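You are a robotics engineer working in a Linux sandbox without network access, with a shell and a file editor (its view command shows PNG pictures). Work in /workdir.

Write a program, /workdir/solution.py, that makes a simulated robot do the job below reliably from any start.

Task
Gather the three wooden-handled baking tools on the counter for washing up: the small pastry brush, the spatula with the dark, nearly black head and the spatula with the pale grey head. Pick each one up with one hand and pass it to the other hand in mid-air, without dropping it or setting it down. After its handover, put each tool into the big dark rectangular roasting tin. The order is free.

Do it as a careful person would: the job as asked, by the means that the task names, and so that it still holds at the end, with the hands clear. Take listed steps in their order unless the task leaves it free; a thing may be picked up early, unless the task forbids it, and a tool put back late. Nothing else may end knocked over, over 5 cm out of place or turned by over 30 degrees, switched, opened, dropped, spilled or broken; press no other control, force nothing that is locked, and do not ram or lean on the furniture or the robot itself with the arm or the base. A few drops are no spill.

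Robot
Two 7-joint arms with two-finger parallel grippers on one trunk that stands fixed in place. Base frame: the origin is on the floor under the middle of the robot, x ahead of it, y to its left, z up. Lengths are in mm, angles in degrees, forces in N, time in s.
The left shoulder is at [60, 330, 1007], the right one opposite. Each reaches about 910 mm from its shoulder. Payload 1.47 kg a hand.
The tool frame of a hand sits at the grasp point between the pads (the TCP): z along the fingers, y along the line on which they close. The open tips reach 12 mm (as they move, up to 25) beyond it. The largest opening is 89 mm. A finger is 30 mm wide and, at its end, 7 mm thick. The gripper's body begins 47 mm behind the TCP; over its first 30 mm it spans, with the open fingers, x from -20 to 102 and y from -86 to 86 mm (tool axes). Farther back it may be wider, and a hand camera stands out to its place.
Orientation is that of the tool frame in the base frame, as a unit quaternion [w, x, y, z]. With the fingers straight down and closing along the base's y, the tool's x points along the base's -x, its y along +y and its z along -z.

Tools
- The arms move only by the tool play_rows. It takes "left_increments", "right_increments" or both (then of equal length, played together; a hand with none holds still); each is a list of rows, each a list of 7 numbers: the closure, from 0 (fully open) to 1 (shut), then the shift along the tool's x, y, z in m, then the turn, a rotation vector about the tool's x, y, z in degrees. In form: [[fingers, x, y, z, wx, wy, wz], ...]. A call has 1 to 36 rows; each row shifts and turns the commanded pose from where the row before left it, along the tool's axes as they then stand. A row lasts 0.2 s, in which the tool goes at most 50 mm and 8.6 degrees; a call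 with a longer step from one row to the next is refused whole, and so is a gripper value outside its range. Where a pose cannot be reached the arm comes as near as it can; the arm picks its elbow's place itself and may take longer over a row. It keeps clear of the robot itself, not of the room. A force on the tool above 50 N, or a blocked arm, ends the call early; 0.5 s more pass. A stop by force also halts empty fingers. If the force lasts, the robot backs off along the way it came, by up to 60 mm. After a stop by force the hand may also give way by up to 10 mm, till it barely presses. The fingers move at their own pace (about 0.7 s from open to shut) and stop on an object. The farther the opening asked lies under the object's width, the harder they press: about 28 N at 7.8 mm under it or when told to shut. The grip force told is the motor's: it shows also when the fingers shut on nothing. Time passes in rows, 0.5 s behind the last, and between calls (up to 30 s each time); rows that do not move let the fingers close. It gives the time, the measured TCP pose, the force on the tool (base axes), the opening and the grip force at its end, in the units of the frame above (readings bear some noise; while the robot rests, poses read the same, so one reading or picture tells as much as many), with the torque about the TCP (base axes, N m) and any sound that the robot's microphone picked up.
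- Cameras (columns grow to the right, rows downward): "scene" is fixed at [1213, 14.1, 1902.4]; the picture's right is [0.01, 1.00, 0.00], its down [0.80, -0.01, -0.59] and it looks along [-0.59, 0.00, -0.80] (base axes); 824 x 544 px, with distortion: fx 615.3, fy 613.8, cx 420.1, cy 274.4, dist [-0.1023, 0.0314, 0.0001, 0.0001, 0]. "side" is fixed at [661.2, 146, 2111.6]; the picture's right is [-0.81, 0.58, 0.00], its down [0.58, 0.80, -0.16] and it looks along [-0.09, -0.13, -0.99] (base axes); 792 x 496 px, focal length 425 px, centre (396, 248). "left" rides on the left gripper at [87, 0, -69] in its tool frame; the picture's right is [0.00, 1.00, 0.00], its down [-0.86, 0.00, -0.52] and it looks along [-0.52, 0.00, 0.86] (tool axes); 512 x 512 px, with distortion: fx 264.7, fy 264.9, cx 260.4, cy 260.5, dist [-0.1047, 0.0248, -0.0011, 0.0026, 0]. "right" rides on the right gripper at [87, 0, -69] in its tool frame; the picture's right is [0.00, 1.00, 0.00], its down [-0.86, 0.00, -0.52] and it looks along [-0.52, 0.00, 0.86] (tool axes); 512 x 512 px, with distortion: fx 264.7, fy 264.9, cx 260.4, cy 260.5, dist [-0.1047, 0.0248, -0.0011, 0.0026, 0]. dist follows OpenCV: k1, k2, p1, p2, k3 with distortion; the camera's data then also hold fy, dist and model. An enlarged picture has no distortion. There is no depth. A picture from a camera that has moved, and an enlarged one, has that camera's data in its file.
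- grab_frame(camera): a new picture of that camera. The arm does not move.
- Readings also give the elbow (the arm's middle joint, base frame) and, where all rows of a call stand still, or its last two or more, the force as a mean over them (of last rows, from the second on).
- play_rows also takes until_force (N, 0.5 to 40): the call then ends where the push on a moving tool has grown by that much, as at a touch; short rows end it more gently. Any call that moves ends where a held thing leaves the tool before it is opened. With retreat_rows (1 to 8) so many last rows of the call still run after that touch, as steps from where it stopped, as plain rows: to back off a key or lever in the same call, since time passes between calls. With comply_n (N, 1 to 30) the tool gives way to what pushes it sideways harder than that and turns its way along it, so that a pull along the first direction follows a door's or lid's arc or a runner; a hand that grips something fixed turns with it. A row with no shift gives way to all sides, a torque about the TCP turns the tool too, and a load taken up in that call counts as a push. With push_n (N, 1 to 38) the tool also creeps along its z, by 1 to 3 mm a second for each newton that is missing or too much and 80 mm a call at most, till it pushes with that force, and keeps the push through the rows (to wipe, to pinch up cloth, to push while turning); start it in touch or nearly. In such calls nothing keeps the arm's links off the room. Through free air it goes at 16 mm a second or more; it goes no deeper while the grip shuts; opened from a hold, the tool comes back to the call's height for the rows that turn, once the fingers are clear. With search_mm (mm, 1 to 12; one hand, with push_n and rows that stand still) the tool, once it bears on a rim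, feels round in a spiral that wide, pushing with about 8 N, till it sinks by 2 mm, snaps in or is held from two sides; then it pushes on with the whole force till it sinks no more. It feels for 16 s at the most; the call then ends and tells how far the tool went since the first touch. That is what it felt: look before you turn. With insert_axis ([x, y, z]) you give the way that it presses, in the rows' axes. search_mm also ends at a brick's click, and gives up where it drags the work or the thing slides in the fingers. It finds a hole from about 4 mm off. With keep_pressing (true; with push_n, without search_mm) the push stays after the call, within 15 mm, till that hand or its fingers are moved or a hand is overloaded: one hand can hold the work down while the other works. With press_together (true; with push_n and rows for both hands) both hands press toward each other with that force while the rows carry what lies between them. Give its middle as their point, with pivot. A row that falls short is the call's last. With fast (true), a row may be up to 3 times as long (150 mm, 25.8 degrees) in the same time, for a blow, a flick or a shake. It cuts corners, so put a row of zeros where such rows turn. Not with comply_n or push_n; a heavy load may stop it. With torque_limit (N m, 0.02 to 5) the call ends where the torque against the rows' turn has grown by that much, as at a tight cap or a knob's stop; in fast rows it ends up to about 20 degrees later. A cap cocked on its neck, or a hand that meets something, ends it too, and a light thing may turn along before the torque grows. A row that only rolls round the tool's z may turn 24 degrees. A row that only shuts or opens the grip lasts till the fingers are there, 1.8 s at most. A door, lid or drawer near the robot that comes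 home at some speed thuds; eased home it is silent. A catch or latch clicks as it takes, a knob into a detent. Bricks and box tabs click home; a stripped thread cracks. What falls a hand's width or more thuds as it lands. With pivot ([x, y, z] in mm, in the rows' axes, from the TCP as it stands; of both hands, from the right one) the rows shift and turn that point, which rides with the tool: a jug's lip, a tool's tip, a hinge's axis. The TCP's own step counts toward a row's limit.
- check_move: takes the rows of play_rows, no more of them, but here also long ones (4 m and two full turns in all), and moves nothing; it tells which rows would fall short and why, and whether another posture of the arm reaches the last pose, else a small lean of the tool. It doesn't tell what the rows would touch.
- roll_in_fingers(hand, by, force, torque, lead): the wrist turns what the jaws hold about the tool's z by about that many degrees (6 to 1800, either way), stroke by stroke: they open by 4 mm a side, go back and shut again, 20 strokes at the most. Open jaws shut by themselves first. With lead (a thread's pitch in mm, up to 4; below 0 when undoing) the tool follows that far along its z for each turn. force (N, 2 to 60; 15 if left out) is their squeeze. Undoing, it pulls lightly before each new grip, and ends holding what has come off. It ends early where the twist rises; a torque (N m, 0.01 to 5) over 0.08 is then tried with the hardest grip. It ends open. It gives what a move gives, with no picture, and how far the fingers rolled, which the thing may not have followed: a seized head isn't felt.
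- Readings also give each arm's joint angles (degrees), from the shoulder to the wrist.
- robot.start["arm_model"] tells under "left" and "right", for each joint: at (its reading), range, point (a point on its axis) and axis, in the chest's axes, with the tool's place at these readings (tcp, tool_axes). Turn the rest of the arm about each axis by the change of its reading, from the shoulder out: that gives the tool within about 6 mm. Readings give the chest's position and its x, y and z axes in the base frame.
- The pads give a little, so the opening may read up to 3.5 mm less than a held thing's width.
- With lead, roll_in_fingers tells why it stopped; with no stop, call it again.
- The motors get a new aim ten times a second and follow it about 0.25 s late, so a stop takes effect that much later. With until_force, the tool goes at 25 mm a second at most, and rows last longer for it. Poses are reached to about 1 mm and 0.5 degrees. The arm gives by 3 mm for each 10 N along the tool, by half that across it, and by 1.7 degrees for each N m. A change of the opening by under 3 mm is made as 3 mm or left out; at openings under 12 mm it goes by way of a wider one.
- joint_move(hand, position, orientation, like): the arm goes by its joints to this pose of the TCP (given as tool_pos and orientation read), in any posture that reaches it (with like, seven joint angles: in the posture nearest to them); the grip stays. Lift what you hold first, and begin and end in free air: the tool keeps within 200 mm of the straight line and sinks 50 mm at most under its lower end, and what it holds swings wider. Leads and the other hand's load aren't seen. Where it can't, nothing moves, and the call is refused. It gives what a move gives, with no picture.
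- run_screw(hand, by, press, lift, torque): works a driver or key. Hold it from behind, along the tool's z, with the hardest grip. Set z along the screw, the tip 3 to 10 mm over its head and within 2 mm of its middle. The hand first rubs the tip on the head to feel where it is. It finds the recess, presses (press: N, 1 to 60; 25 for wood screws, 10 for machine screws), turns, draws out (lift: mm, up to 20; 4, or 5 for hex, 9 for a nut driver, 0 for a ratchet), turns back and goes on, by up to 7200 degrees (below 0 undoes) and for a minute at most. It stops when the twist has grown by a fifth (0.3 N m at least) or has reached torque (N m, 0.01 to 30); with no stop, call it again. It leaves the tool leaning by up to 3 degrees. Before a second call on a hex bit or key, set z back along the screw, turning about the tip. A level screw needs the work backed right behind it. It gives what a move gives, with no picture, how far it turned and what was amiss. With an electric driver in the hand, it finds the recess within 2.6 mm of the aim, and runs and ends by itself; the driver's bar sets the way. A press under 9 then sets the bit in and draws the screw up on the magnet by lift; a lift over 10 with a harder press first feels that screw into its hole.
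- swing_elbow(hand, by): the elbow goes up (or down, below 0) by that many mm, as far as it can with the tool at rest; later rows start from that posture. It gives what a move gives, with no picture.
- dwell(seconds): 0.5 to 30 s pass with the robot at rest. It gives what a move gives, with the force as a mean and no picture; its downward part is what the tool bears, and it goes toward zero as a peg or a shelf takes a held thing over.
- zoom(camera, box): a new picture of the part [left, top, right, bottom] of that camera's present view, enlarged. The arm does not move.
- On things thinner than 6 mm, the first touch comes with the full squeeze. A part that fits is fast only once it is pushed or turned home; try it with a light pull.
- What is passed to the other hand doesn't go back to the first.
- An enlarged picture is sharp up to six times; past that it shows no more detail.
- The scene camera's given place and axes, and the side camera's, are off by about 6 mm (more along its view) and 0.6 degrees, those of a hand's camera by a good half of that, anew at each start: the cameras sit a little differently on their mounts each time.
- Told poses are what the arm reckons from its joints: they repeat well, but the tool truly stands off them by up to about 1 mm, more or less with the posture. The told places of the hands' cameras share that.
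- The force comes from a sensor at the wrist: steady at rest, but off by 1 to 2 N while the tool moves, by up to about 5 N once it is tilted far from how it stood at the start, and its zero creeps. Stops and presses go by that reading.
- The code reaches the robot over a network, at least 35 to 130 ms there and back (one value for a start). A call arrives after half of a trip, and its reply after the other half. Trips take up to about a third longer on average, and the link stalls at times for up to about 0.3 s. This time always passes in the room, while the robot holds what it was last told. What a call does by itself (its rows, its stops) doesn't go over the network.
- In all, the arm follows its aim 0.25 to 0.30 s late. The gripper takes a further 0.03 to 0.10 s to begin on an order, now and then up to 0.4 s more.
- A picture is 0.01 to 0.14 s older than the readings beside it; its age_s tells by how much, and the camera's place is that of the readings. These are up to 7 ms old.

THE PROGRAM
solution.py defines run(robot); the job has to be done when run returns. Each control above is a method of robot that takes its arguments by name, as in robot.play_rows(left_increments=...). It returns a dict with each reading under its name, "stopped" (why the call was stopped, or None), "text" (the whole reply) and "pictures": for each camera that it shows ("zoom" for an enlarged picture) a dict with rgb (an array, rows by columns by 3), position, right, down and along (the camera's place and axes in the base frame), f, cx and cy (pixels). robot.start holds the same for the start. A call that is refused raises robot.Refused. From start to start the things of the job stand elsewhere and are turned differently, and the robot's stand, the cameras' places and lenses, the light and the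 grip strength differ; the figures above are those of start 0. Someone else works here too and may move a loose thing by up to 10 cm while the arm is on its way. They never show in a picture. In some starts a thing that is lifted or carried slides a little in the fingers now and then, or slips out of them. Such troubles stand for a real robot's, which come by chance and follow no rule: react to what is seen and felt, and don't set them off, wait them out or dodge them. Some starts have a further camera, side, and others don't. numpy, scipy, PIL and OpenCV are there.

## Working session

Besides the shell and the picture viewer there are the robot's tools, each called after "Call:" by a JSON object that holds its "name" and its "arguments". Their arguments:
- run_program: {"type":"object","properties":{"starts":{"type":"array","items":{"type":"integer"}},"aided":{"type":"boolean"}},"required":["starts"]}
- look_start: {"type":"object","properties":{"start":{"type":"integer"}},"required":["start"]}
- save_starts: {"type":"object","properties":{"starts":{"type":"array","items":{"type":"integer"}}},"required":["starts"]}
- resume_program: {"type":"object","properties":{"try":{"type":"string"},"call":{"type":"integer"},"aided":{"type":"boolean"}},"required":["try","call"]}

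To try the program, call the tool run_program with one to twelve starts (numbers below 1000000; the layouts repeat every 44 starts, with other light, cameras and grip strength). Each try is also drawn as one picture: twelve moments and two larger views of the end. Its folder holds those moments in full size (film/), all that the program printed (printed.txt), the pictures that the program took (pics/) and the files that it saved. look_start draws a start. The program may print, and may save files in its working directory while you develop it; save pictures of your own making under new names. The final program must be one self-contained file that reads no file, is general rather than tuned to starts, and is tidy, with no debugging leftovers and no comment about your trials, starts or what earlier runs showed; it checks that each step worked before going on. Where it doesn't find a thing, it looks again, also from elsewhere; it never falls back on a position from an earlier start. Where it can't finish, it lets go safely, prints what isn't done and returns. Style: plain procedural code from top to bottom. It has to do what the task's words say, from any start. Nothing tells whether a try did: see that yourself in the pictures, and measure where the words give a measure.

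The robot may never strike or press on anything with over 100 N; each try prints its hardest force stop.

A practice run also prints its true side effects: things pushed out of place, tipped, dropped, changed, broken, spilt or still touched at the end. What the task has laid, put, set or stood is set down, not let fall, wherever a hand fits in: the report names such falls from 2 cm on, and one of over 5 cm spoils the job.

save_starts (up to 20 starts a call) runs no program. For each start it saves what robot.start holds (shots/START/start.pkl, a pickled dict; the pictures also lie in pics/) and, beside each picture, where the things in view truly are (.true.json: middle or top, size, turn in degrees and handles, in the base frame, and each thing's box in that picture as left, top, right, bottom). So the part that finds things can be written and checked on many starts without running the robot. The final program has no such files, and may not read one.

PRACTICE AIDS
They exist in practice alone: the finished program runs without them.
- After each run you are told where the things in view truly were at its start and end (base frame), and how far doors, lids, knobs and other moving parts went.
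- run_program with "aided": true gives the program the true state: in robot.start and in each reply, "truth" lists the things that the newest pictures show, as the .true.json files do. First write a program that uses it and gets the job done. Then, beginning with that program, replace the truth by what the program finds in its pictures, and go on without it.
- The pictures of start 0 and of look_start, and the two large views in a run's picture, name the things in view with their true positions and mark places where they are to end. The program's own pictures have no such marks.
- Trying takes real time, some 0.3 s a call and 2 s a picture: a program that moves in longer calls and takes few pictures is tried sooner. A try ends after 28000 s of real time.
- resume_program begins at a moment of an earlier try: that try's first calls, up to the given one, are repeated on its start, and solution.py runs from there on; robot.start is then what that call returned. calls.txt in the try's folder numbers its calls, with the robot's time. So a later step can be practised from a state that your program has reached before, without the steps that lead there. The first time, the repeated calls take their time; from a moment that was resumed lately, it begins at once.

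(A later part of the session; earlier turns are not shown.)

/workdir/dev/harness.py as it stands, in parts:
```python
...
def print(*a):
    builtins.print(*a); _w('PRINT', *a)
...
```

```bash
cd /workdir && cat src/d_plan.py src/e_job.py; cat dev/harness.py dev/build.sh
```

```text
# ---------------------------------------------------------------- choosing poses

def leaning_options(along, rolls, pitches):
    """Downward hand axes across a handle that lies this way, either way round, with each roll and pitch."""
    options = np.array(list(itertools.product((0, 180), rolls, pitches)), float)
    return frame(along, -UP) @ Rotation.from_euler("ZXY", options, degrees=True).as_matrix(), options[:, 1], options[:, 2]


def wall_clearance(rig, points, inside):
    beside = -outside_tin(rig, points) - TIN_WALL if inside else outside_tin(rig, points)
    return np.maximum(beside, points[..., 2] - rig.counter - TIN_HEIGHT).min(axis=-1)


def wrist_cost(rig, hand, positions, axes):
    """The last joint is far from its limits with the camera facing away from the shoulder."""
    outward = unit((positions - shoulder(rig, hand)) * [1, 1, 0])
    turn = np.degrees(np.arccos(np.clip(np.sum(unit(axes[..., 0] * [1, 1, 0]) * outward, axis=-1), -1, 1)))
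    return np.where(turn < 135, (turn / 100) ** 4, np.inf)


def gaps_to(tools, points):
    """Distances, seen from above, from points to the nearest of these tools."""
    if not tools:
        return np.full(points.shape[:-1], np.inf)
    return cKDTree(np.vstack([tool_outline(tool)[:, :2] for tool in tools])).query(points[..., :2])[0]


def plan_pick(rig, hand, tool):
    """The pose that pinches the handle with the fingertips down on the surface, or None."""
    inside, length = in_tin(rig, tool), HANDLE[tool["kind"]]
    others = [other for other in rig.tools if other is not tool and "neck" in other]
    axes, roll, pitch = leaning_options(direction(tool), np.arange(-24, 25, 2), np.arange(-35, 36, 5))
    fingers = axes[..., 2]
    corner_drop = 15 * np.abs(axes[:, 2, 0]) + 14 * np.abs(axes[:, 2, 1])
    depth = FINGERTIP - (HANDLE_RADIUS - corner_drop) / -fingers[:, 2]
    outline = hand_outline(PICK_OPENING)
    tips, body = (outline[part] @ axes.transpose(0, 2, 1) for part in (outline[:, 2] > 0, outline[:, 2] < -44))
    outline = outline @ axes.transpose(0, 2, 1)
    best = (np.inf, None)
    for spot in (30, 42, 54, 90, 104, length - 30, length - 18):
        place = tool["neck"] - spot * direction(tool)
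        place[2] = rig.counter + TIN_WALL * inside + HANDLE_RADIUS
        positions = place - depth[:, None] * fingers
        clear = np.min([wall_clearance(rig, (positions - back * fingers)[:, None] + outline, inside) for back in (0, 25, 50)], axis=0)
        short = np.maximum(*(overreach(rig, hand, positions + shift * fingers, axes) for shift in (3, -45)))
        headroom = positions[:, 2] + body[..., 2].min(axis=1) - rig.counter
        crowding = np.maximum(0, 14 - gaps_to(others, positions[:, None] + tips).min(axis=1))
        cost = (roll / 5) ** 2 + (pitch / 12) ** 2 + ((spot - 30) / 50) ** 2 + (np.maximum(0, 16 - clear) / 4) ** 2
        cost += (np.maximum(0, 60 - headroom) / 10) ** 2 + (crowding / 2) ** 2 + wrist_cost(rig, hand, positions, axes)
        for blocked in tool["blocked"]:
            cost += 30 * np.exp(-np.sum((positions - blocked) ** 2, axis=1) / 40 ** 2)
        cost[(short > 0) | (clear < 2)] = np.inf
        i = np.argmin(cost)
        if cost[i] < best[0]:
            best = (cost[i], (positions[i], axes[i]))
    return best[1]


def plan_lay(rig, hand, held):
    """The pose that holds the tool just over the tin's floor, clear of its walls and of the tools in it, or None."""
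    tin = frame(heading(rig.tin[2]), UP)
    lying = [tool for tool in rig.tools if tool["done"]]
    axes, roll, pitch = leaning_options(tin[:, 0], np.arange(-20, 21, 4), np.arange(-24, 25, 3))
    outline = hand_outline(RELEASE_OPENING)
    load, body, tips = (points @ axes.transpose(0, 2, 1) for points in (tool_outline(held), outline, outline[outline[:, 2] > 0]))
    centre = axes @ (middle(held) + direction(held) * HEAD[held["kind"]] / 2)
    height = -np.minimum(load[..., 2].min(axis=1) - HANDLE_RADIUS, body[..., 2].min(axis=1) - FLOOR_GAP)
    fall = height + centre[:, 2] - HANDLE_RADIUS
    best = (np.inf, None)
    for along, across in itertools.product(np.arange(-36, 37, 12), np.arange(-64, 65, 8)):
        positions = np.r_[rig.tin[:2], 0] + tin @ [along, across, 0] - centre
        positions[:, 2] = rig.counter + TIN_WALL + height
        clear = np.minimum(wall_clearance(rig, positions[:, None] + body, True), -outside_tin(rig, positions[:, None] + load).max(axis=1) - 12)
        overhang = outside_tin(rig, positions[:, None] + body).max(axis=1)
        cost = (roll / 12) ** 2 + (fall / 6) ** 2 + (np.maximum(0, 14 - clear) / 3) ** 2 + (np.maximum(0, overhang) / 15) ** 2
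        cost += (along / 30) ** 2 - abs(across) / 12 + wrist_cost(rig, hand, positions, axes)
        cost[(overreach(rig, hand, positions + (TIN_HEIGHT + 10) * UP, axes) > 0) | (clear < 4)] = np.inf
        open_ = np.isfinite(cost)
        if open_.any():
            cost[open_] += (np.maximum(0, 12 - gaps_to(lying, (positions[:, None] + tips)[open_]).min(axis=1)) / 3) ** 2
            cost[open_] += 0.5 * np.sum(gaps_to(lying, (positions[:, None] + load)[open_]) < 8, axis=1)
        i = np.argmin(cost)
        if cost[i] < best[0]:
            best = (cost[i], (positions[i], axes[i]))
    return best[1]


# ---------------------------------------------------------------- looking round

def look_from(rig, lookouts):
    views = []
    for hand in ("right", "left"):
        for x, y, yaw, lean in lookouts:
            travel(rig, hand, [x, y * SIDE[hand], rig.lookout], leaning_frame(yaw * SIDE[hand], lean))
            views.append((hand, look(rig, hand)))
        rest(rig, hand)
    return views


def tin_hand(rig):
    return "right" if rig.tin[1] < 0 else "left"


def look_over_tin(rig, hand):
    """Fit the tin's rim from straight above it; a view past a held tool has to be clearly better than what is known."""
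    for _ in range(3):
        axes = leaning_frame(0, 33)
        travel(rig, hand, [rig.tin[0] - 35, rig.tin[1], rig.lookout], axes)
        picture = look(rig, hand)
        score, tin = find_tin(rig, [picture], rig.tin[:2], 150)
        if score < 0.35 or (rig.holder and score < tin_score(rig, picture) + 0.12):
            break
        shift, rig.tin = np.linalg.norm(tin[:2] - rig.tin[:2]), tin
        if shift < 30:
            break
    if tin_score(rig, picture) < 0.25:
        raise Setback("the tin isn't where it was")
    return picture


def survey(rig):
    """Find the tin and the tools with both hands' cameras; look from more places if something is missing."""
    pictures, bars = [], []
    for lookouts in (LOOKOUTS, MORE_LOOKOUTS):
        views = look_from(rig, lookouts)
        if rig.counter is None:
            calibrate(rig, views)
            views = [(hand, remounted(picture, rig.mounts[hand])) for hand, picture in views]
        new = [picture for _, picture in views]
        pictures += new
        rig.tin = find_tin(rig, pictures, np.array([650.0, 0.0]), 560)[1]
        try:
            new.append(look_over_tin(rig, tin_hand(rig)))
        except Setback:
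            if lookouts is MORE_LOOKOUTS:
                raise
            continue
        finally:
            rest(rig, tin_hand(rig))
        if lookouts is MORE_LOOKOUTS:
            new = pictures + new[-1:] + [look(rig, camera) for camera in rig.robot.start["pictures"] if camera not in SIDE]
        bars = [bar for picture in new for bar in find_bars(picture, np.array([650, 0, rig.counter + HANDLE_RADIUS]), 750)]
        readings = identify(rig.tools, merge_bars(bars))
        if all(readings):
            break
    for tool, reading in zip(rig.tools, readings):
        tool["seen"] = reading is not None
        if reading:
            move_record(tool, reading)
            tool["done"] = tool["receiver"] is not None and in_tin(rig, tool)


# ---------------------------------------------------------------- the steps of the job

def look_for(rig, hand, tool):
    """Look at the tool from close by and bring its record up to date."""
    bars = find_bars(look(rig, hand), np.r_[middle(tool)[:2], rig.counter + TIN_WALL * in_tin(rig, tool) + HANDLE_RADIUS], 230)
    known = [other for other in rig.tools if "neck" in other]
    reading = next(reading for other, reading in zip(known, identify(known, bars)) if other is tool)
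    if reading is None or reading["cover"] < 0.55:
        raise Setback(f"the {tool['name']} isn't where it was")
    move_record(tool, reading)


def still_in_place(rig, hand, tool):
    bar = trace_bar(look(rig, hand), middle(tool), frame(direction(tool), UP))
    if not bar:
        return False
    reading = best_reading(tool, bar)
    shift = np.abs([(reading[end] - tool[end]) @ frame(direction(tool), UP) for end in ENDS]).max(axis=0)
    return reading["cover"] > 0.3 and shift[0] < 15 and shift[1] < 8


def hover_over(rig, hand, tool):
    """Bring the fingers just over the handle, looking at it on the way and following it if it has moved."""
    for _ in range(6):
        plan = plan_pick(rig, hand, tool)
        if plan is None:
            raise Setback(f"the {hand} hand can't get at the {tool['name']}")
        position, axes = plan
        high = pulled_in(rig, hand, position - 130 * axes[:, 2], axes)
        at, turned = pose(rig, hand)
        if np.linalg.norm(at - high) > 60 or np.trace(turned.T @ axes) < 2.9:
            travel(rig, hand, high + 80 * UP, axes)
        travel(rig, hand, high, axes)
        set_opening(rig, hand, FULL_OPENING)
        look_for(rig, hand, tool)
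        plan = plan_pick(rig, hand, tool)
        if plan is None or np.linalg.norm(plan[0] - position) > 25 or np.trace(plan[1].T @ axes) < 2.95:
            continue
        position, axes = plan
        set_opening(rig, hand, PICK_OPENING)
        travel(rig, hand, position - 130 * axes[:, 2], axes)
        if feel_toward(rig, hand, position - 45 * axes[:, 2]) > 4:
            tool["blocked"].append(position)
        elif still_in_place(rig, hand, tool):
            return plan
        back_off(rig, hand, 85)
    raise Setback(f"the {hand} hand found no way down to the {tool['name']}")


def pinch(rig, hand, tool):
    """Close the fingers on the handle, their tips down on the counter or just over the tin's thin floor."""
    position, axes = hover_over(rig, hand, tool)
    fingers = axes[:, 2]
    aim = position + (-2.5 if in_tin(rig, tool) else 8) * fingers
    if feel_toward(rig, hand, position - 12 * fingers) < 4:
        feel_toward(rig, hand, aim, step=1.6, guard=3)
        if abs(axes[2, 1]) > 0.06:
            set_opening(rig, hand, 20)
            feel_toward(rig, hand, aim, step=1.0, guard=3)
    beyond = (pose(rig, hand)[0] - position) @ fingers
    if beyond < -5.5:
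        tool["blocked"].append(position)
        raise Setback(f"something is in the fingers' way at the {tool['name']}")
    if rig.now["stopped"] and fingers[2] < -0.98 and abs(beyond) < 4 and not in_tin(rig, tool):
        rig.counter -= beyond
    set_opening(rig, hand, 0)
    if not holds(rig, hand):
        tool["blocked"].append(position)
        raise Setback(f"the {hand} hand missed the {tool['name']}")
    note_grip(rig, hand, tool)


def pick_up(rig, hand, tool):
    pinch(rig, hand, tool)
    at, axes = pose(rig, hand)
    slide(rig, hand, at - 45 * axes[:, 2], step=12)
    back_off(rig, hand, 100)


def meeting_point(rig):
    """Over the counter between the shoulders, away from the tin."""
    points = [np.array([570, y * -SIDE[tin_hand(rig)], rig.counter + CARRY_HEIGHT]) for y in range(0, 121, 30)]
    return next((point for point in points if outside_tin(rig, point) > 110), points[-1])


def measure_held(rig, viewer):
    """Let the free hand's camera find how the handle sits between the other hand's fingers. Tells whether it did."""
    picture = look(rig, viewer)
    at, axes = pose(rig, rig.holder)
    tool = held_tool(rig)
    grip = tool["neck"] - direction(tool) * rig.held["neck"][0] / direction(rig.held)[0]
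    lines = [(grip + depth * axes[:, 2], frame(Rotation.from_rotvec(turn * axes[:, 1], degrees=True).apply(direction(tool)), axes[:, 1]))
             for turn, depth in itertools.product(np.arange(-45, 46, 2.5), (-12, -6, 0, 6))]
    line = max(lines, key=lambda line: np.nansum(np.clip(bar_contrast(picture, *line, np.arange(-150, 151, 2.0))[0], 0, 50)))
    reading = next((reading for reading in trace_bar(picture, *line) if same_reading(reading, tool)), None)
    if reading is None or reading["cover"] < 0.35 or np.linalg.norm(np.cross(reading["neck"] - grip, direction(reading))) > 18:
        return False
    note_grip(rig, rig.holder, reading)
    return True


def present(rig):
    """Hold the tool level at the meeting point, lengthwise ahead, and have the other hand look how it sits."""
    holder, side, centre = rig.holder, SIDE[rig.holder], meeting_point(rig)
    along = direction(rig.held) * np.sign(direction(rig.held)[0])
    level = frame(along, np.cross(along, LEFTWARD)).T
    staging = np.array([520, centre[1] + 100 * side, centre[2]])
    if abs(pose(rig, holder)[1][2, 2]) > 0.5:
        travel(rig, holder, staging, pose(rig, holder)[1])
        travel(rig, holder, staging, frame(AHEAD, -UP) @ level)
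    axes = frame(AHEAD, -side * LEFTWARD) @ level
    travel(rig, holder, centre - axes @ middle(rig.held), axes)
    set_opening(rig, OTHER[holder], FULL_OPENING)
    for slant in (0.5, 0.25):
        view = frame(AHEAD, [0, slant * side, -np.sqrt(1 - slant ** 2)])
        travel(rig, OTHER[holder], centre - 135 * view[:, 2], view)
        if measure_held(rig, OTHER[holder]):
            return
    print("The handle wasn't seen in the hand; going by how it was gripped.")


def hand_over(rig, tool):
    giver, taker = rig.holder, OTHER[rig.holder]
    present(rig)
    seen = held_tool(rig)
    gripped = rig.held["neck"][0] / direction(rig.held)[0]
    free_end = HANDLE[tool["kind"]] - gripped
    spot = gripped + GRIP_SPACING if free_end > gripped else gripped - GRIP_SPACING
    across = np.cross(pose(rig, giver)[1][:, 1], direction(seen))
    axes = frame(direction(seen) * np.sign(direction(seen)[0]), across * np.sign(across[1]) * SIDE[giver])
    position = seen["neck"] - spot * direction(seen) - TAKE_DEPTH * axes[:, 2]
    travel(rig, taker, position - 90 * axes[:, 2], axes)
    set_opening(rig, taker, TAKE_OPENING)
    slide(rig, taker, position - 60 * axes[:, 2], axes)
    if feel_toward(rig, taker, position) > 4:
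        raise Setback(f"the {taker} hand met something on its way to the {tool['name']}")
    set_opening(rig, taker, 0)
    if not holds(rig, taker):
        raise Setback(f"the {taker} hand missed the {tool['name']}")
    note_grip(rig, taker, seen)
    tool["receiver"] = taker
    set_opening(rig, giver, TAKE_OPENING)
    back_off(rig, giver, 90)
    rest(rig, giver)


def lay_in_tin(rig, tool):
    hand = rig.holder
    at, axes = pose(rig, hand)
    if abs(axes[2, 2]) < 0.5:
        travel(rig, hand, [min(at[0], 560), at[1] + 70 * SIDE[hand], rig.counter + CARRY_HEIGHT + 10], frame(AHEAD, -UP))
    else:
        travel(rig, hand, [at[0], at[1], rig.counter + CARRY_HEIGHT + 10], axes)
    for last_try in (False, True):
        look_over_tin(rig, hand)
        plan = plan_lay(rig, hand, rig.held)
        if plan is None:
            raise Setback(f"the {hand} hand can't reach into the tin")
        position, axes = plan
        above = position + (TIN_HEIGHT + 10) * UP
        travel(rig, hand, [rig.tin[0] - 30, rig.tin[1] - 70 * SIDE[hand], rig.counter + 270], axes)
        travel(rig, hand, above + 60 * UP, axes)
        slide(rig, hand, above, axes)
        if last_try or tin_score(rig, look(rig, hand)) > 0.08:
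            break
        slide(rig, hand, pulled_in(rig, hand, above + 130 * UP, axes))
    feel_toward(rig, hand, position + 12 * UP)
    if feel_toward(rig, hand, position, step=2) > 22:
        raise Setback(f"the {tool['name']} doesn't go down into the tin")
    move_record(tool, held_tool(rig))
    rig.holder = None
    set_opening(rig, hand, RELEASE_OPENING)
    slide(rig, hand, above)
    slide(rig, hand, pulled_in(rig, hand, above + 90 * UP, axes))
    set_opening(rig, hand, FULL_OPENING)
    bars = find_bars(look_over_tin(rig, hand), np.r_[rig.tin[:2], rig.counter + TIN_WALL + HANDLE_RADIUS], 260)
    rest(rig, hand)
    laid = [other for other in rig.tools if other["done"]] + [tool]
    readings = identify(laid, [bar for bar in bars if in_tin(rig, bar[0])])
    if not all(readings):
        raise Setback("not every tool that was laid shows in the tin")
    tool["done"] = True


def choose_hand(rig, tool):
    """The hand that has been passed the tool keeps it; else the one away from the tin picks it up."""
    return tool["receiver"] or OTHER[tin_hand(rig)]


# ---------------------------------------------------------------- when a step fails

def set_down(rig, hand):
    """Lower what the hand holds on to the counter and let go."""
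    rig.holder = None
    point, axes = meeting_point(rig), frame(AHEAD, -UP)
    travel(rig, hand, point, axes)
    feel_toward(rig, hand, np.r_[pose(rig, hand)[0][:2], rig.counter + FINGERTIP + 2])
    set_opening(rig, hand, PICK_OPENING)
    back_off(rig, hand, 130)


def recover(rig, tool):
    """Bring the hands into free air; a hand that still holds the handle keeps it."""
    holder, rig.holder = rig.holder, None
    rig.now = rig.robot.dwell(seconds=1.0)
    keeper = holder if holder and holds(rig, holder) else None
    if holder and not keeper:
        move_record(tool, held_tool(SimpleNamespace(now=rig.now, holder=holder, held=rig.held)))
    for hand in sorted(SIDE, key=lambda hand: hand == holder):
        at, axes = pose(rig, hand)
        if hand != holder and rig.closure[hand] == 1:
            set_opening(rig, hand, PICK_OPENING)
        if rig.counter is not None and at[2] < rig.counter + CARRY_HEIGHT + 50:
            back_off(rig, hand, 100)
        if hand == holder and not keeper and rig.now[hand + "_gripper_width"] > 3:
            set_down(rig, hand)
        if hand != keeper:
            rest(rig, hand)
    rig.holder = keeper


def run(robot):
    warnings.simplefilter("ignore", RuntimeWarning)
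    tools = [dict(name=name, kind=kind, shade=shade, seen=False, receiver=None, done=False, blocked=[], attempts=0)
             for name, kind, shade in TOOLS]
    rig = SimpleNamespace(robot=robot, now=robot.start, closure={"left": 0.0, "right": 0.0}, holder=None, held=None, tools=tools,
                          lookout=robot.start["chest position"][2] + LOOKOUT_ABOVE_CHEST, counter=None, mounts={}, tin=None)
    tool, surveyed = None, False
    for _ in range(len(TOOLS) * ATTEMPTS):
        try:
            if not rig.holder:
                if not surveyed:
                    survey(rig)
                    surveyed = True
                waiting = [tool for tool in tools if tool["seen"] and not tool["done"] and tool["attempts"] < ATTEMPTS]
                if not waiting:
                    break
                tool = min(waiting, key=lambda tool: (tool["receiver"] is None, tool["attempts"]))
            tool["attempts"] += 1
            if not rig.holder:
                pick_up(rig, choose_hand(rig, tool), tool)
            if tool["receiver"] is None:
                hand_over(rig, tool)
            lay_in_tin(rig, tool)
            print(f"The {tool['name']} was passed to the {tool['receiver']} hand and lies in the tin.")
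        except Setback as setback:
            print(f"Setback: {setback}.")
            surveyed = False
            recover(rig, tool)
            if rig.holder and tool["attempts"] >= ATTEMPTS:
                set_down(rig, rig.holder)
    for hand in SIDE:
        rest(rig, hand)
    for tool in tools:
        if not tool["done"]:
            print(f"Not done: the {tool['name']} " + ("isn't in the tin." if tool["seen"] else "wasn't found."))


import pickle, os, sys, traceback, builtins
_run = run
_S = SimpleNamespace(n=0, rig=None, calls=0)
def _w(*a):
    with open('log.txt', 'a') as f: f.write(' '.join(str(x) for x in a) + '\n')
def print(*a):
    builtins.print(*a); _w('PRINT', *a)
def _stack():
    return '>'.join(f.name for f in traceback.extract_stack() if f.name in globals() and not f.name.startswith('_') and f.name not in ('run', 'look', 'print'))
class _Proxy:
    def __init__(self, robot): self.r = robot; self.start = robot.start; self.Refused = robot.Refused
    def __getattr__(self, name):
        def call(**kw):
            fr = sys._getframe(1)
            while fr and 'rig' not in fr.f_locals: fr = fr.f_back
            rig = fr.f_locals['rig']; _S.calls += 1
            try: s = getattr(self.r, name)(**kw)
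            except self.r.Refused as e:
                _w(_S.calls, 'REFUSED', _stack(), e, kw.get('position')); raise
            if name == 'grab_frame':
                _S.n += 1; os.makedirs('data', exist_ok=True); cam = kw['camera']; tag = _stack().split('>')[-1].replace('_', '')
                state = dict(holder=rig.holder, held=rig.held, counter=rig.counter, mounts=rig.mounts, tin=rig.tin, tools=rig.tools, lookout=rig.lookout)
                pickle.dump(dict(pic=s['pictures'][cam], truth=s.get('truth', []), camera=cam, tag=tag, state=state, now={k: v for k, v in rig.now.items() if k not in ('pictures', 'truth', 'arm_model')}), open(f'data/{_S.n:03d}_{cam}_{tag}.pkl', 'wb'))
                _w(_S.calls, 'PIC', _S.n, cam, tag, 'counter', rig.counter and round(rig.counter, 1), 'tin', None if rig.tin is None else np.round(rig.tin * [1, 1, 57.3]).tolist())
                return s
            h = kw.get('hand') or ('left' if 'left_increments' in kw else 'right')
            extra = ''
            if rig.holder and 'truth' in s:
                p, R = pose(SimpleNamespace(now=s), rig.holder)
                ts = [t for t in s['truth'] if rig.held['kind'] in t['name']]
                if ts:
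                    t = min(ts, key=lambda t: np.linalg.norm(t['centre'] - p))
                    c = middle(rig.held) + direction(rig.held) * HEAD[rig.held['kind']] / 2
                    extra = f"| {rig.holder[0]} inhand {np.round((t['centre'] - p) @ R).astype(int).tolist()} think {np.round(c).astype(int).tolist()} z {t['foot_top_z']}"
            _w(_S.calls, f"{s['t']:.1f}", h[0], _stack(), np.round(s[h + '_tool_pos']).astype(int).tolist(), 'F', s[h + '_ft_force'], 'w', s['left_gripper_width'], s['right_gripper_width'], 'q', np.round(s[h + '_joint angles']).astype(int).tolist(), (s['stopped'] or '')[:90], [k + ':' + str(s[k])[:60] for k in s if 'reach' in k or 'heard' in k] or '', extra)
            return s
        return call
def run(robot):
    _run(_Proxy(robot))
#!/bin/bash
cd /workdir; cat src/a_head.py src/b_arm.py src/c_see.py src/d_plan.py src/e_job.py > dev/final.py
if [ "$1" = dev ]; then cat dev/final.py dev/harness.py > solution.py; else cp dev/final.py solution.py; fi
```

Call:
{"name": "run_program", "arguments": {"starts": [0,1], "aided": true}}

```text
start 0: the program ran to its end; ended at 253 s after 148 calls; force stops 0; side effects: none; picture: runs/010_start0/film.png
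truly, at the start (base frame, mm): pastry brush middle [784.0, 144.0, 923.0], turned -161.0 degrees; turkey roaster middle [618.0, -323.0, 955.0], turned 14.0 degrees; spatula middle [516.0, 88.0, 922.0], turned -83.0 degrees; spatula middle [716.0, 349.0, 922.0], turned 38.0 degrees
truly, at the end (base frame, mm): pastry brush middle [607.0, -282.0, 927.0], turned -166.0 degrees; turkey roaster middle [618.0, -323.0, 955.0], turned 14.0 degrees; spatula middle [630.0, -359.0, 926.0], turned 15.0 degrees; spatula middle [645.0, -313.0, 927.0], turned 15.0 degrees; paper towel roll middle [685.0, -598.0, 1077.0], turned 180.0 degrees; sugar jar middle [529.0, 630.0, 962.0], turned 180.0 degrees
truly, parts that move: salad spinner crank turns from 0 (shut) to 360 (open) degrees: -0 at the start, -0 to -0 on the way, -0 at the end; salad spinner lid turns from 0 (shut) to 100 (open) degrees: -0 at the start, -0 to -0 on the way, -0 at the end; spinner basket turns from 0 (shut) to 360 (open) degrees: -0 at the start, -0 to -0 on the way, -0 at the end; tortilla press lid turns from 0 (shut) to 100 (open) degrees: 100 at the start, 100 to 100 on the way, 100 at the end; nut cracker lever turns from -60 (shut) to 0 (open) degrees: -60 at the start, -60 to -60 on the way, -60 at the end
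The pastry brush was passed to the right hand and lies in the tin.
The dark spatula was passed to the right hand and lies in the tin.
The pale spatula was passed to the right hand and lies in the tin.

start 1: the program ran to its end; ended at 266 s after 148 calls; force stops 0; side effects: none; picture: runs/010_start1/film.png
truly, at the start (base frame, mm): pastry brush middle [645.0, -20.0, 923.0], turned -90.0 degrees; turkey roaster middle [675.0, -264.0, 955.0], turned 178.0 degrees; spatula middle [655.0, 187.0, 922.0], turned 19.0 degrees; spatula middle [518.0, 444.0, 922.0], turned 173.0 degrees
truly, at the end (base frame, mm): pastry brush middle [673.0, -302.0, 927.0], turned -2.0 degrees; turkey roaster middle [675.0, -264.0, 955.0], turned 178.0 degrees; spatula middle [682.0, -221.0, 926.0], turned -2.0 degrees; spatula middle [651.0, -262.0, 926.0], turned 178.0 degrees; sugar jar middle [578.0, 630.0, 962.0], turned 180.0 degrees
truly, parts that move: tortilla press lid turns from 0 (shut) to 100 (open) degrees: 100 at the start, 100 to 100 on the way, 100 at the end; salad spinner crank turns from 0 (shut) to 360 (open) degrees: -0 at the start, -0 to -0 on the way, -0 at the end; salad spinner lid turns from 0 (shut) to 100 (open) degrees: -0 at the start, -0 to -0 on the way, -0 at the end; spinner basket turns from 0 (shut) to 360 (open) degrees: -0 at the start, -0 to -0 on the way, -0 at the end
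The pastry brush was passed to the right hand and lies in the tin.
The dark spatula was passed to the right hand and lies in the tin.
The pale spatula was passed to the right hand and lies in the tin.
```

View /workdir/runs/010_start0/film.png

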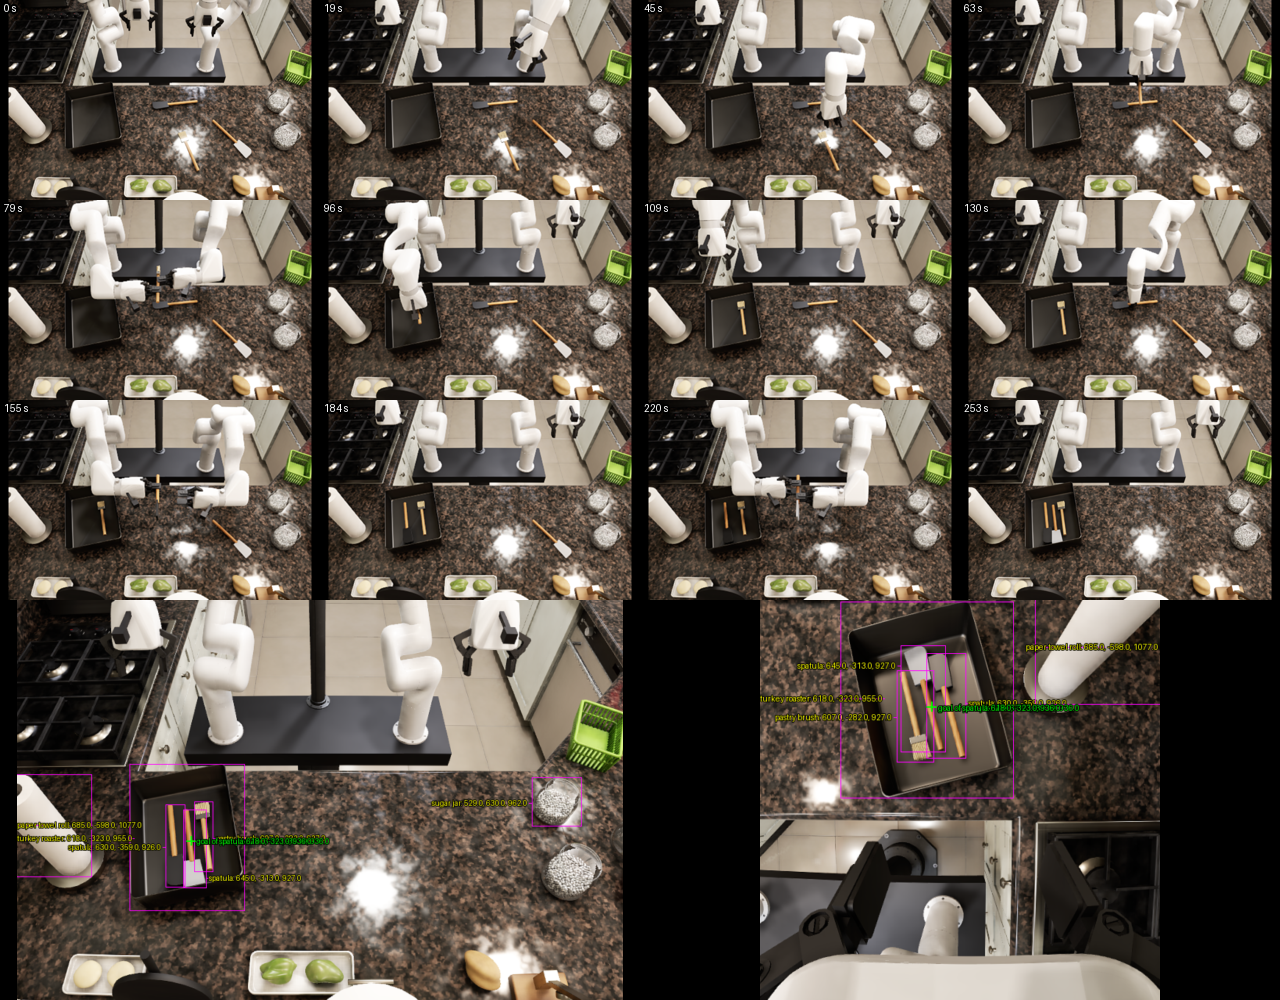

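```bash
cd /workdir && cut -c1-230 runs/010_start0/log.txt | head -75
```

```text
1 3.7 r survey>look_from>travel [480, -260, 1265] F [-0.2, -0.1, -0.5] w 88.8 88.8 q [16, 4, -7, 61, 0, 115, 9]   
2 PIC 1 right lookfrom counter None tin None
3 5.7 r survey>look_from>travel [520, -300, 1265] F [-0.6, 0.0, -0.8] w 88.8 88.8 q [19, -9, 0, 87, -31, 90, 66]   
4 PIC 2 right lookfrom counter None tin None
5 8.6 r survey>look_from>travel [560, -170, 1264] F [-0.2, 0.5, 0.1] w 88.8 88.8 q [18, -7, -7, 87, 18, 72, -36]   
6 PIC 3 right lookfrom counter None tin None
7 10.3 r survey>look_from>rest>travel [379, -390, 1265] F [-0.6, 0.2, -0.4] w 88.8 88.8 q [-15, -43, -1, 114, 8, 80, -16]   
8 13.9 l survey>look_from>travel [480, 261, 1265] F [0.2, 0.0, 0.0] w 88.8 88.8 q [21, 4, -12, 61, 1, 115, 9]   
9 PIC 4 left lookfrom counter None tin None
10 15.9 l survey>look_from>travel [520, 300, 1265] F [0.0, 0.0, 0.2] w 88.8 88.8 q [19, -9, 1, 86, -30, 90, 66]   
11 PIC 5 left lookfrom counter None tin None
12 18.9 l survey>look_from>travel [560, 170, 1265] F [-0.1, -0.2, -0.2] w 88.8 88.8 q [17, -6, -6, 87, 18, 73, -35]   
13 PIC 6 left lookfrom counter None tin None
14 20.6 l survey>look_from>rest>travel [379, 390, 1265] F [0.2, 0.1, -0.2] w 88.8 88.8 q [-15, -43, 0, 114, 8, 80, -15]   
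15 27.9 r survey>look_over_tin>travel [583, -322, 1264] F [-0.4, 0.3, -0.4] w 88.8 88.8 q [0, -11, 1, 93, -1, 65, 1]   
16 PIC 7 right lookovertin counter 914.9 tin [617.0, -322.0, 14.0]
17 30.4 r survey>rest>travel [381, -390, 1266] F [-0.3, 0.1, 0.0] w 88.8 88.8 q [-15, -43, 0, 114, 8, 80, -15]   
18 39.8 l pick_up>pinch>hover_over>travel [669, 162, 1150] F [0.2, 0.1, 0.0] w 88.8 88.8 q [16, 30, 0, 48, -3, 91, 35]   
19 41.6 l pick_up>pinch>hover_over>travel [717, 150, 1072] F [-0.1, 0.2, -0.3] w 88.8 88.8 q [16, 39, 0, 48, -3, 83, 35]   
20 PIC 8 left lookfor counter 914.9 tin [617.0, -320.0, 15.0]
21 44.0 l pick_up>pinch>hover_over>set_opening [718, 150, 1070] F [0.1, 0.2, -0.2] w 35.6 88.8 q [16, 39, 0, 48, -3, 83, 35]   
22 44.8 l pick_up>pinch>hover_over>travel [711, 144, 1070] F [0.0, -0.1, -0.2] w 35.6 88.8 q [18, 39, 0, 48, -4, 84, 36]   
23 49.2 l pick_up>pinch>hover_over>feel_toward>slide [754, 137, 986] F [0.1, 0.0, 0.1] w 35.6 88.8 q [17, 51, 0, 41, -4, 79, 36]   
24 PIC 9 left stillinplace counter 914.9 tin [617.0, -320.0, 15.0]
25 51.3 l pick_up>pinch>feel_toward>slide [761, 138, 954] F [-0.1, 0.1, -0.2] w 35.6 88.8 q [17, 52, 0, 45, -4, 74, 36]   
26 54.2 l pick_up>pinch>feel_toward>slide [763, 138, 943] F [0.6, 0.3, 0.6] w 35.6 88.8 q [17, 52, 0, 46, -4, 73, 36] stopped in row 12 (left hand): the force on the tool changed by as much as was asked; the   
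27 55.4 l pick_up>pinch>feel_toward>slide [763, 138, 943] F [0.3, 0.4, 1.0] w 35.6 88.8 q [17, 52, 0, 46, -4, 73, 36] stopped in row 3 (left hand): the force on the tool changed by as much as was asked; the c  
28 56.6 l pick_up>pinch>set_opening [763, 138, 943] F [-0.1, 0.4, 1.1] w 14.0 88.8 q [17, 52, 0, 46, -4, 73, 36]   
29 58.1 l pick_up>slide [755, 137, 986] F [0.0, 0.2, -0.7] w 14.0 88.8 q [17, 52, 0, 40, -4, 80, 36]   | l inhand [19, 1, 24] think [14, 0, 24] z [957.0, 974.0]
30 59.7 l pick_up>back_off>slide [699, 146, 1084] F [-0.3, -0.2, -0.8] w 14.0 88.8 q [18, 36, 0, 50, -4, 85, 36]   | l inhand [18, 1, 24] think [14, 0, 24] z [1055.0, 1073.0]
31 61.4 l hand_over>present>travel [520, 100, 1116] F [0.0, 0.3, -0.1] w 14.0 88.8 q [26, 1, 3, 94, -6, 77, 49]   | l inhand [18, 1, 24] think [14, 0, 24] z [1087.0, 1104.0]
32 62.6 l hand_over>present>travel [520, 100, 1116] F [-0.2, 0.2, -0.4] w 14.0 88.8 q [26, 0, 3, 95, -5, 76, 30]   | l inhand [19, 1, 24] think [14, 0, 24] z [1086.0, 1104.0]
33 65.6 l hand_over>present>travel [524, 21, 1116] F [-0.8, -0.3, -1.3] w 14.0 88.8 q [16, -1, -4, 127, 103, 72, -38]   | l inhand [18, 0, 25] think [14, 0, 24] z [1095.0, 1134.0]
34 67.8 r hand_over>present>travel [571, -66, 1232] F [0.3, 0.3, 0.4] w 14.0 88.8 q [15, 19, 0, 56, 29, 96, 20]   | l inhand [18, 0, 25] think [14, 0, 24] z [1096.0, 1134.0]
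35 PIC 10 right measureheld counter 915.4 tin [617.0, -320.0, 15.0]
36 69.9 r hand_over>present>travel [518, -64, 1246] F [0.1, 0.1, 0.0] w 14.0 88.8 q [23, 19, 0, 48, 14, 108, 28]   | l inhand [18, 0, 25] think [14, 0, 24] z [1096.0, 1134.0]
37 PIC 11 right measureheld counter 915.4 tin [617.0, -320.0, 15.0]
38 72.3 r hand_over>travel [583, -101, 1115] F [-0.4, 0.8, 1.3] w 14.0 88.8 q [-5, 15, 3, 107, 88, 91, -33]   | l inhand [18, 0, 24] think [19, 0, 24] z [1095.0, 1134.0]
39 73.6 r hand_over>set_opening [583, -101, 1115] F [-0.5, 0.8, 1.2] w 14.0 50.0 q [-5, 15, 3, 107, 88, 91, -33]   | l inhand [18, 0, 25] think [19, 0, 24] z [1096.0, 1134.0]
40 74.6 r hand_over>slide [583, -71, 1116] F [-0.5, 0.6, 1.2] w 14.0 50.0 q [-2, 15, 5, 107, 90, 88, -32]   | l inhand [18, 0, 24] think [19, 0, 24] z [1096.0, 1134.0]
41 77.7 r hand_over>feel_toward>slide [583, -10, 1115] F [-0.3, 0.4, 1.3] w 14.0 50.0 q [2, 16, 8, 106, 94, 80, -32]   | l inhand [18, 0, 25] think [19, 0, 24] z [1096.0, 1134.0]
42 78.9 r hand_over>set_opening [583, -10, 1115] F [-0.3, 0.6, 1.4] w 14.0 13.6 q [2, 16, 8, 106, 94, 80, -33]   | l inhand [18, 0, 25] think [19, 0, 24] z [1096.0, 1135.0]
43 80.1 l hand_over>set_opening [524, 21, 1116] F [-0.8, 0.0, -0.6] w 49.6 13.6 q [16, -1, -4, 127, 103, 72, -38]   | r inhand [-37, -1, 10] think [-36, 0, 10] z [1097.0, 1135.0]
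44 81.5 l hand_over>back_off>slide [508, 110, 1116] F [-0.8, -0.3, -0.8] w 49.6 13.6 q [9, -6, -11, 132, 94, 83, -37]   | r inhand [-37, -1, 10] think [-36, 0, 10] z [1097.0, 1135.0]
45 84.1 l hand_over>rest>travel [380, 390, 1265] F [-0.3, 0.2, -0.3] w 49.6 13.6 q [-16, -43, 0, 114, 8, 80, -15]   | r inhand [-37, -1, 10] think [-36, 0, 10] z [1097.0, 1135.0]
46 85.3 l hand_over>rest>set_opening [380, 390, 1265] F [-0.3, 0.0, -0.2] w 88.8 13.6 q [-16, -43, 0, 114, 8, 80, -15]   | r inhand [-37, -1, 10] think [-36, 0, 10] z [1097.0, 1135.0]
47 88.1 r lay_in_tin>travel [560, -81, 1125] F [0.2, 0.0, -0.3] w 88.8 13.6 q [24, 20, 3, 65, -1, 95, 27]   | r inhand [-38, 0, 9] think [-36, 0, 10] z [1107.0, 1125.0]
48 90.4 r lay_in_tin>look_over_tin>travel [582, -320, 1265] F [-0.5, 0.5, -0.3] w 88.8 13.6 q [2, -11, 0, 93, -1, 65, 2]   | r inhand [-37, 0, 9] think [-36, 0, 10] z [1174.0, 1299.0]
49 PIC 12 right lookovertin counter 915.4 tin [617.0, -320.0, 15.0]
50 93.5 r lay_in_tin>travel [587, -251, 1186] F [0.1, 0.1, -0.1] w 88.8 13.6 q [6, 15, 3, 62, 0, 100, -6]   | r inhand [-38, 1, 9] think [-36, 0, 10] z [1160.0, 1189.0]
51 94.5 r lay_in_tin>travel [642, -274, 1098] F [-0.1, 0.2, -0.3] w 88.8 13.6 q [4, 21, 2, 69, 0, 87, -9]   | r inhand [-38, 0, 10] think [-36, 0, 10] z [1073.0, 1102.0]
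52 95.9 r lay_in_tin>slide [641, -272, 1039] F [0.0, 0.2, -0.3] w 88.8 13.6 q [4, 19, 2, 82, 0, 77, -8]   | r inhand [-38, 1, 9] think [-36, 0, 10] z [1014.0, 1043.0]
53 PIC 13 right layintin counter 915.4 tin [617.0, -320.0, 15.0]
54 100.6 r lay_in_tin>feel_toward>slide [641, -273, 960] F [-0.1, 0.1, 0.0] w 88.8 13.6 q [4, 20, 2, 93, 0, 64, -8]   | r inhand [-38, 0, 9] think [-36, 0, 10] z [935.0, 964.0]
55 102.5 r lay_in_tin>feel_toward>slide [641, -273, 950] F [-0.1, 0.5, 0.0] w 88.8 13.6 q [4, 20, 2, 94, 0, 63, -8]   | r inhand [-37, 0, 10] think [-36, 0, 10] z [924.0, 953.0]
56 103.5 r lay_in_tin>set_opening [641, -273, 950] F [0.0, 0.3, 0.4] w 88.8 25.2 q [4, 20, 2, 94, 0, 63, -8]   
57 104.9 r lay_in_tin>slide [642, -273, 1038] F [-0.3, -0.1, -0.3] w 88.8 25.2 q [4, 19, 2, 82, 0, 76, -8]   
58 106.4 r lay_in_tin>slide [642, -273, 1128] F [0.1, 0.3, -0.1] w 88.8 25.2 q [4, 23, 2, 60, 0, 94, -8]   
59 107.8 r lay_in_tin>set_opening [642, -273, 1129] F [-0.2, 0.4, 0.2] w 88.8 88.8 q [4, 23, 2, 60, 0, 94, -8]   
60 109.3 r lay_in_tin>look_over_tin>travel [582, -321, 1265] F [0.1, 0.5, -0.1] w 88.8 88.8 q [2, -11, 0, 93, -1, 65, 2]   
61 PIC 14 right lookovertin counter 915.4 tin [617.0, -320.0, 15.0]
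62 111.3 r lay_in_tin>rest>travel [380, -390, 1266] F [-0.1, 0.5, 0.2] w 88.8 88.8 q [-15, -43, 0, 114, 8, 80, -15]   
PRINT The pastry brush was passed to the right hand and lies in the tin.
63 114.1 l pick_up>pinch>hover_over>travel [518, 78, 1150] F [-0.2, 0.1, -0.1] w 88.8 88.8 q [29, 12, 0, 71, 0, 96, -54]   
64 116.1 l pick_up>pinch>hover_over>travel [517, 78, 1070] F [-0.1, 0.4, -0.1] w 88.8 88.8 q [28, 9, 0, 90, 0, 82, -54]   
65 PIC 15 left lookfor counter 915.4 tin [617.0, -321.0, 15.0]
66 117.9 l pick_up>pinch>hover_over>set_opening [517, 77, 1070] F [-0.2, 0.2, -0.2] w 35.6 88.8 q [29, 9, 0, 90, 0, 82, -54]   
67 118.7 l pick_up>pinch>hover_over>travel [517, 80, 1070] F [-0.3, 0.1, 0.0] w 35.6 88.8 q [28, 8, 0, 90, 0, 82, -54]   
68 122.7 l pick_up>pinch>hover_over>feel_toward>slide [517, 80, 985] F [-0.3, 0.1, -0.1] w 35.6 88.8 q [28, 9, 1, 103, 0, 68, -54]   
69 PIC 16 left stillinplace counter 915.4 tin [617.0, -321.0, 15.0]
70 124.8 l pick_up>pinch>feel_toward>slide [517, 80, 952] F [-0.5, 0.0, -0.1] w 35.6 88.8 q [28, 10, 1, 107, 0, 63, -54]   
71 127.3 l pick_up>pinch>feel_toward>slide [517, 80, 940] F [-0.3, 0.1, 0.4] w 35.6 88.8 q [28, 11, 1, 108, 0, 61, -54] stopped in row 10 (left hand): the force on the tool changed by as much as was asked; the   
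72 128.5 l pick_up>pinch>feel_toward>slide [517, 80, 940] F [-0.8, 0.3, 0.6] w 35.6 88.8 q [28, 11, 1, 108, 0, 61, -54] stopped in row 3 (left hand): the force on the tool changed by as much as was asked; the c  
73 129.8 l pick_up>pinch>set_opening [517, 80, 940] F [-0.9, -0.2, 1.6] w 13.6 88.8 q [28, 11, 1, 108, 0, 61, -54]   
74 131.2 l pick_up>slide [517, 81, 984] F [0.0, 0.0, -0.7] w 13.6 88.8 q [28, 9, 1, 103, 0, 68, -54]   | l inhand [-8, 1, 18] think [-13, 0, 18] z [957.0, 975.0]
```

```bash
cd /workdir && cat dev/data.py; cat dev/plan_test.py; cat dev/vt.py; ls shots/0 shots/0/pics; python3 -c "
import json,glob
print(open(glob.glob('shots/0/pics/*scene*.true.json')[0]).read()[:1500])"
```

```text
import glob,pickle,numpy as np,sys
sys.path.insert(0,'/workdir/dev')
def load(pattern):
    for f in sorted(glob.glob(pattern)):
        d=pickle.load(open(f,'rb')); d['file']=f; yield d
def true_tools(d):
    out=[]
    for t in d['truth']:
        if t['name'] in('spatula','pastry brush'):
            L,H=(143,57) if t['name']=='pastry brush' else (160,80)
            a=np.radians(t['yaw']); u=np.array([np.cos(a),np.sin(a),0]); c=np.array(t['centre'])
            out.append(dict(name=t['name'],butt=c-(L+H)/2*u,neck=c+(L-(L+H)/2)*u,c=c,u=u,t=t))
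    return out
def true_tin(d):
    for t in d['truth']:
        if t['name']=='turkey roaster': return np.array([*t['centre'][:2],np.radians(t['yaw'])])
import sys,pickle,json,time
exec(open('/workdir/dev/motion.py').read()); exec(open('/workdir/dev/aided_main.py').read())
for i in range(32):
    s=pickle.load(open(f'/workdir/shots/{i}/start.pkl','rb')); T=json.load(open(f'/workdir/shots/{i}/pics/000_scene.true.json'))['things']
    rig=SimpleNamespace(robot=SimpleNamespace(start=s),now=s,counter=915.,laid={},lastc={},current=None)
    t=[t for t in T if 'roaster' in t['name']][0]; rig.tin=np.array([*t['centre'][:2],np.radians(t['yaw'])])
    out=[];t0=time.time()
    for n,tool in truth_tools(rig,T).items():
        p=plan_pick(rig,'left',tool); 
        L=TOOLS[n][0]; sg=p[3][0] if p[1] is not None else 30; sr=sg+56 if sg<L/2 else min(40,sg-56)
        sign=np.sign((tool['neck']-tool['butt'])@p[2][:,0]) if p[1] is not None else 1
        held=dict(name=n,neck=np.array([sign*sr,0,11.]),butt=np.array([sign*(sr-L),0,11.]))
        q=plan_place(rig,'right',held)
        rig.laid[n]=dict(name=n,**{k:q[1]+q[2]@held[k] for k in('neck','butt')})
        out.append(f"{p[0]:4.1f} {[int(a) for a in p[3]] if p[1] is not None else None} > {q[0]:4.1f} {[int(a) for a in q[3]]}")
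    print(i,' | '.join(out),round(time.time()-t0,1))
from data import *
import time
exec(open('/workdir/dev/common.py').read()+open('/workdir/dev/vision.py').read())
warnings.simplefilter('ignore')
def relook(d):
    rig=SimpleNamespace(now=d['now'],robot=SimpleNamespace(grab_frame=lambda camera:{'pictures':{camera:d['pic']}}))
    return rig,look(rig,d['camera'])
def mont(ims,cols,name='viz/a.png'):
    ims=list(ims)
    while len(ims)%cols: ims.append(ims[0]*0)
    cv2.imwrite(name,np.vstack([np.hstack(ims[i:i+cols]) for i in range(0,len(ims),cols)]))
def draw(p,tools=(),size=400,label='',tin=None,z=995):
    im=p['rgb'][:,:,::-1].copy(); bad=~np.isfinite(p['layers'][...,0]); im[bad]=im[bad]*0.7+np.array([70,0,0])
    for t in tools:
        a,b=project(p,np.array([t['butt'],t['neck']])).round().astype(int)
        cv2.line(im,tuple(a.tolist()),tuple(b.tolist()),(0,255,0) if t['kind']=='brush' else (255,255,0),1); cv2.circle(im,tuple(b.tolist()),5,(0,0,255),1)
    if tin is not None:
        c=np.array([[1,1],[1,-1],[-1,-1],[-1,1],[1,1]])*TIN_HALF; P=np.vstack([np.linspace(a,b,20) for a,b in zip(c,c[1:])])
        P=np.r_[tin[:2],z]+P[:,:1]*heading(tin[2])+P[:,1:]*heading(tin[2]+np.pi/2)
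        for q in project(p,P).round().astype(int): cv2.circle(im,tuple(q.tolist()),2,(0,0,255),-1)
    s=size/max(im.shape[:2]); im=cv2.resize(im,None,fx=s,fy=s,interpolation=cv2.INTER_AREA)
    c=np.zeros((size,size,3),np.uint8); c[:im.shape[0],:im.shape[1]]=im
    cv2.putText(c,label,(4,14),0,0.45,(0,255,255),1)
    return c
def short(d): return d['file'].split('/')[-3][-7:]+' '+d['file'].split('/')[-1][:-4]
shots/0:
pics
start.pkl

shots/0/pics:
000_left.json
000_left.png
000_left.true.json
000_right.json
000_right.png
000_right.true.json
000_scene.json
000_scene.png
000_scene.true.json
000_side.json
000_side.png
000_side.true.json
{"time_s": 0.0, "things": [{"name": "pastry brush", "centre": [784.0, 144.0, 923.0], "size": [200.0, 38.0, 16.0], "yaw": -161.0, "tilt": 0, "foot_top_z": [914.0, 931.0], "box": [460, 355, 520, 466]}, {"name": "turkey roaster", "centre": [618.0, -323.0, 955.0], "size": [340.0, 250.0, 80.0], "yaw": 14.0, "tilt": 0, "foot_top_z": [915.0, 995.0], "box": [153, 223, 309, 422]}, {"name": "spatula", "centre": [516.0, 88.0, 922.0], "size": [240.0, 52.0, 14.0], "yaw": -83.0, "tilt": 6, "foot_top_z": [912.0, 932.0], "box": [391, 272, 514, 298]}, {"name": "spatula", "centre": [716.0, 349.0, 922.0], "size": [240.0, 52.0, 14.0], "yaw": 38.0, "tilt": 6, "foot_top_z": [912.0, 932.0], "box": [553, 325, 662, 432]}]}
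```

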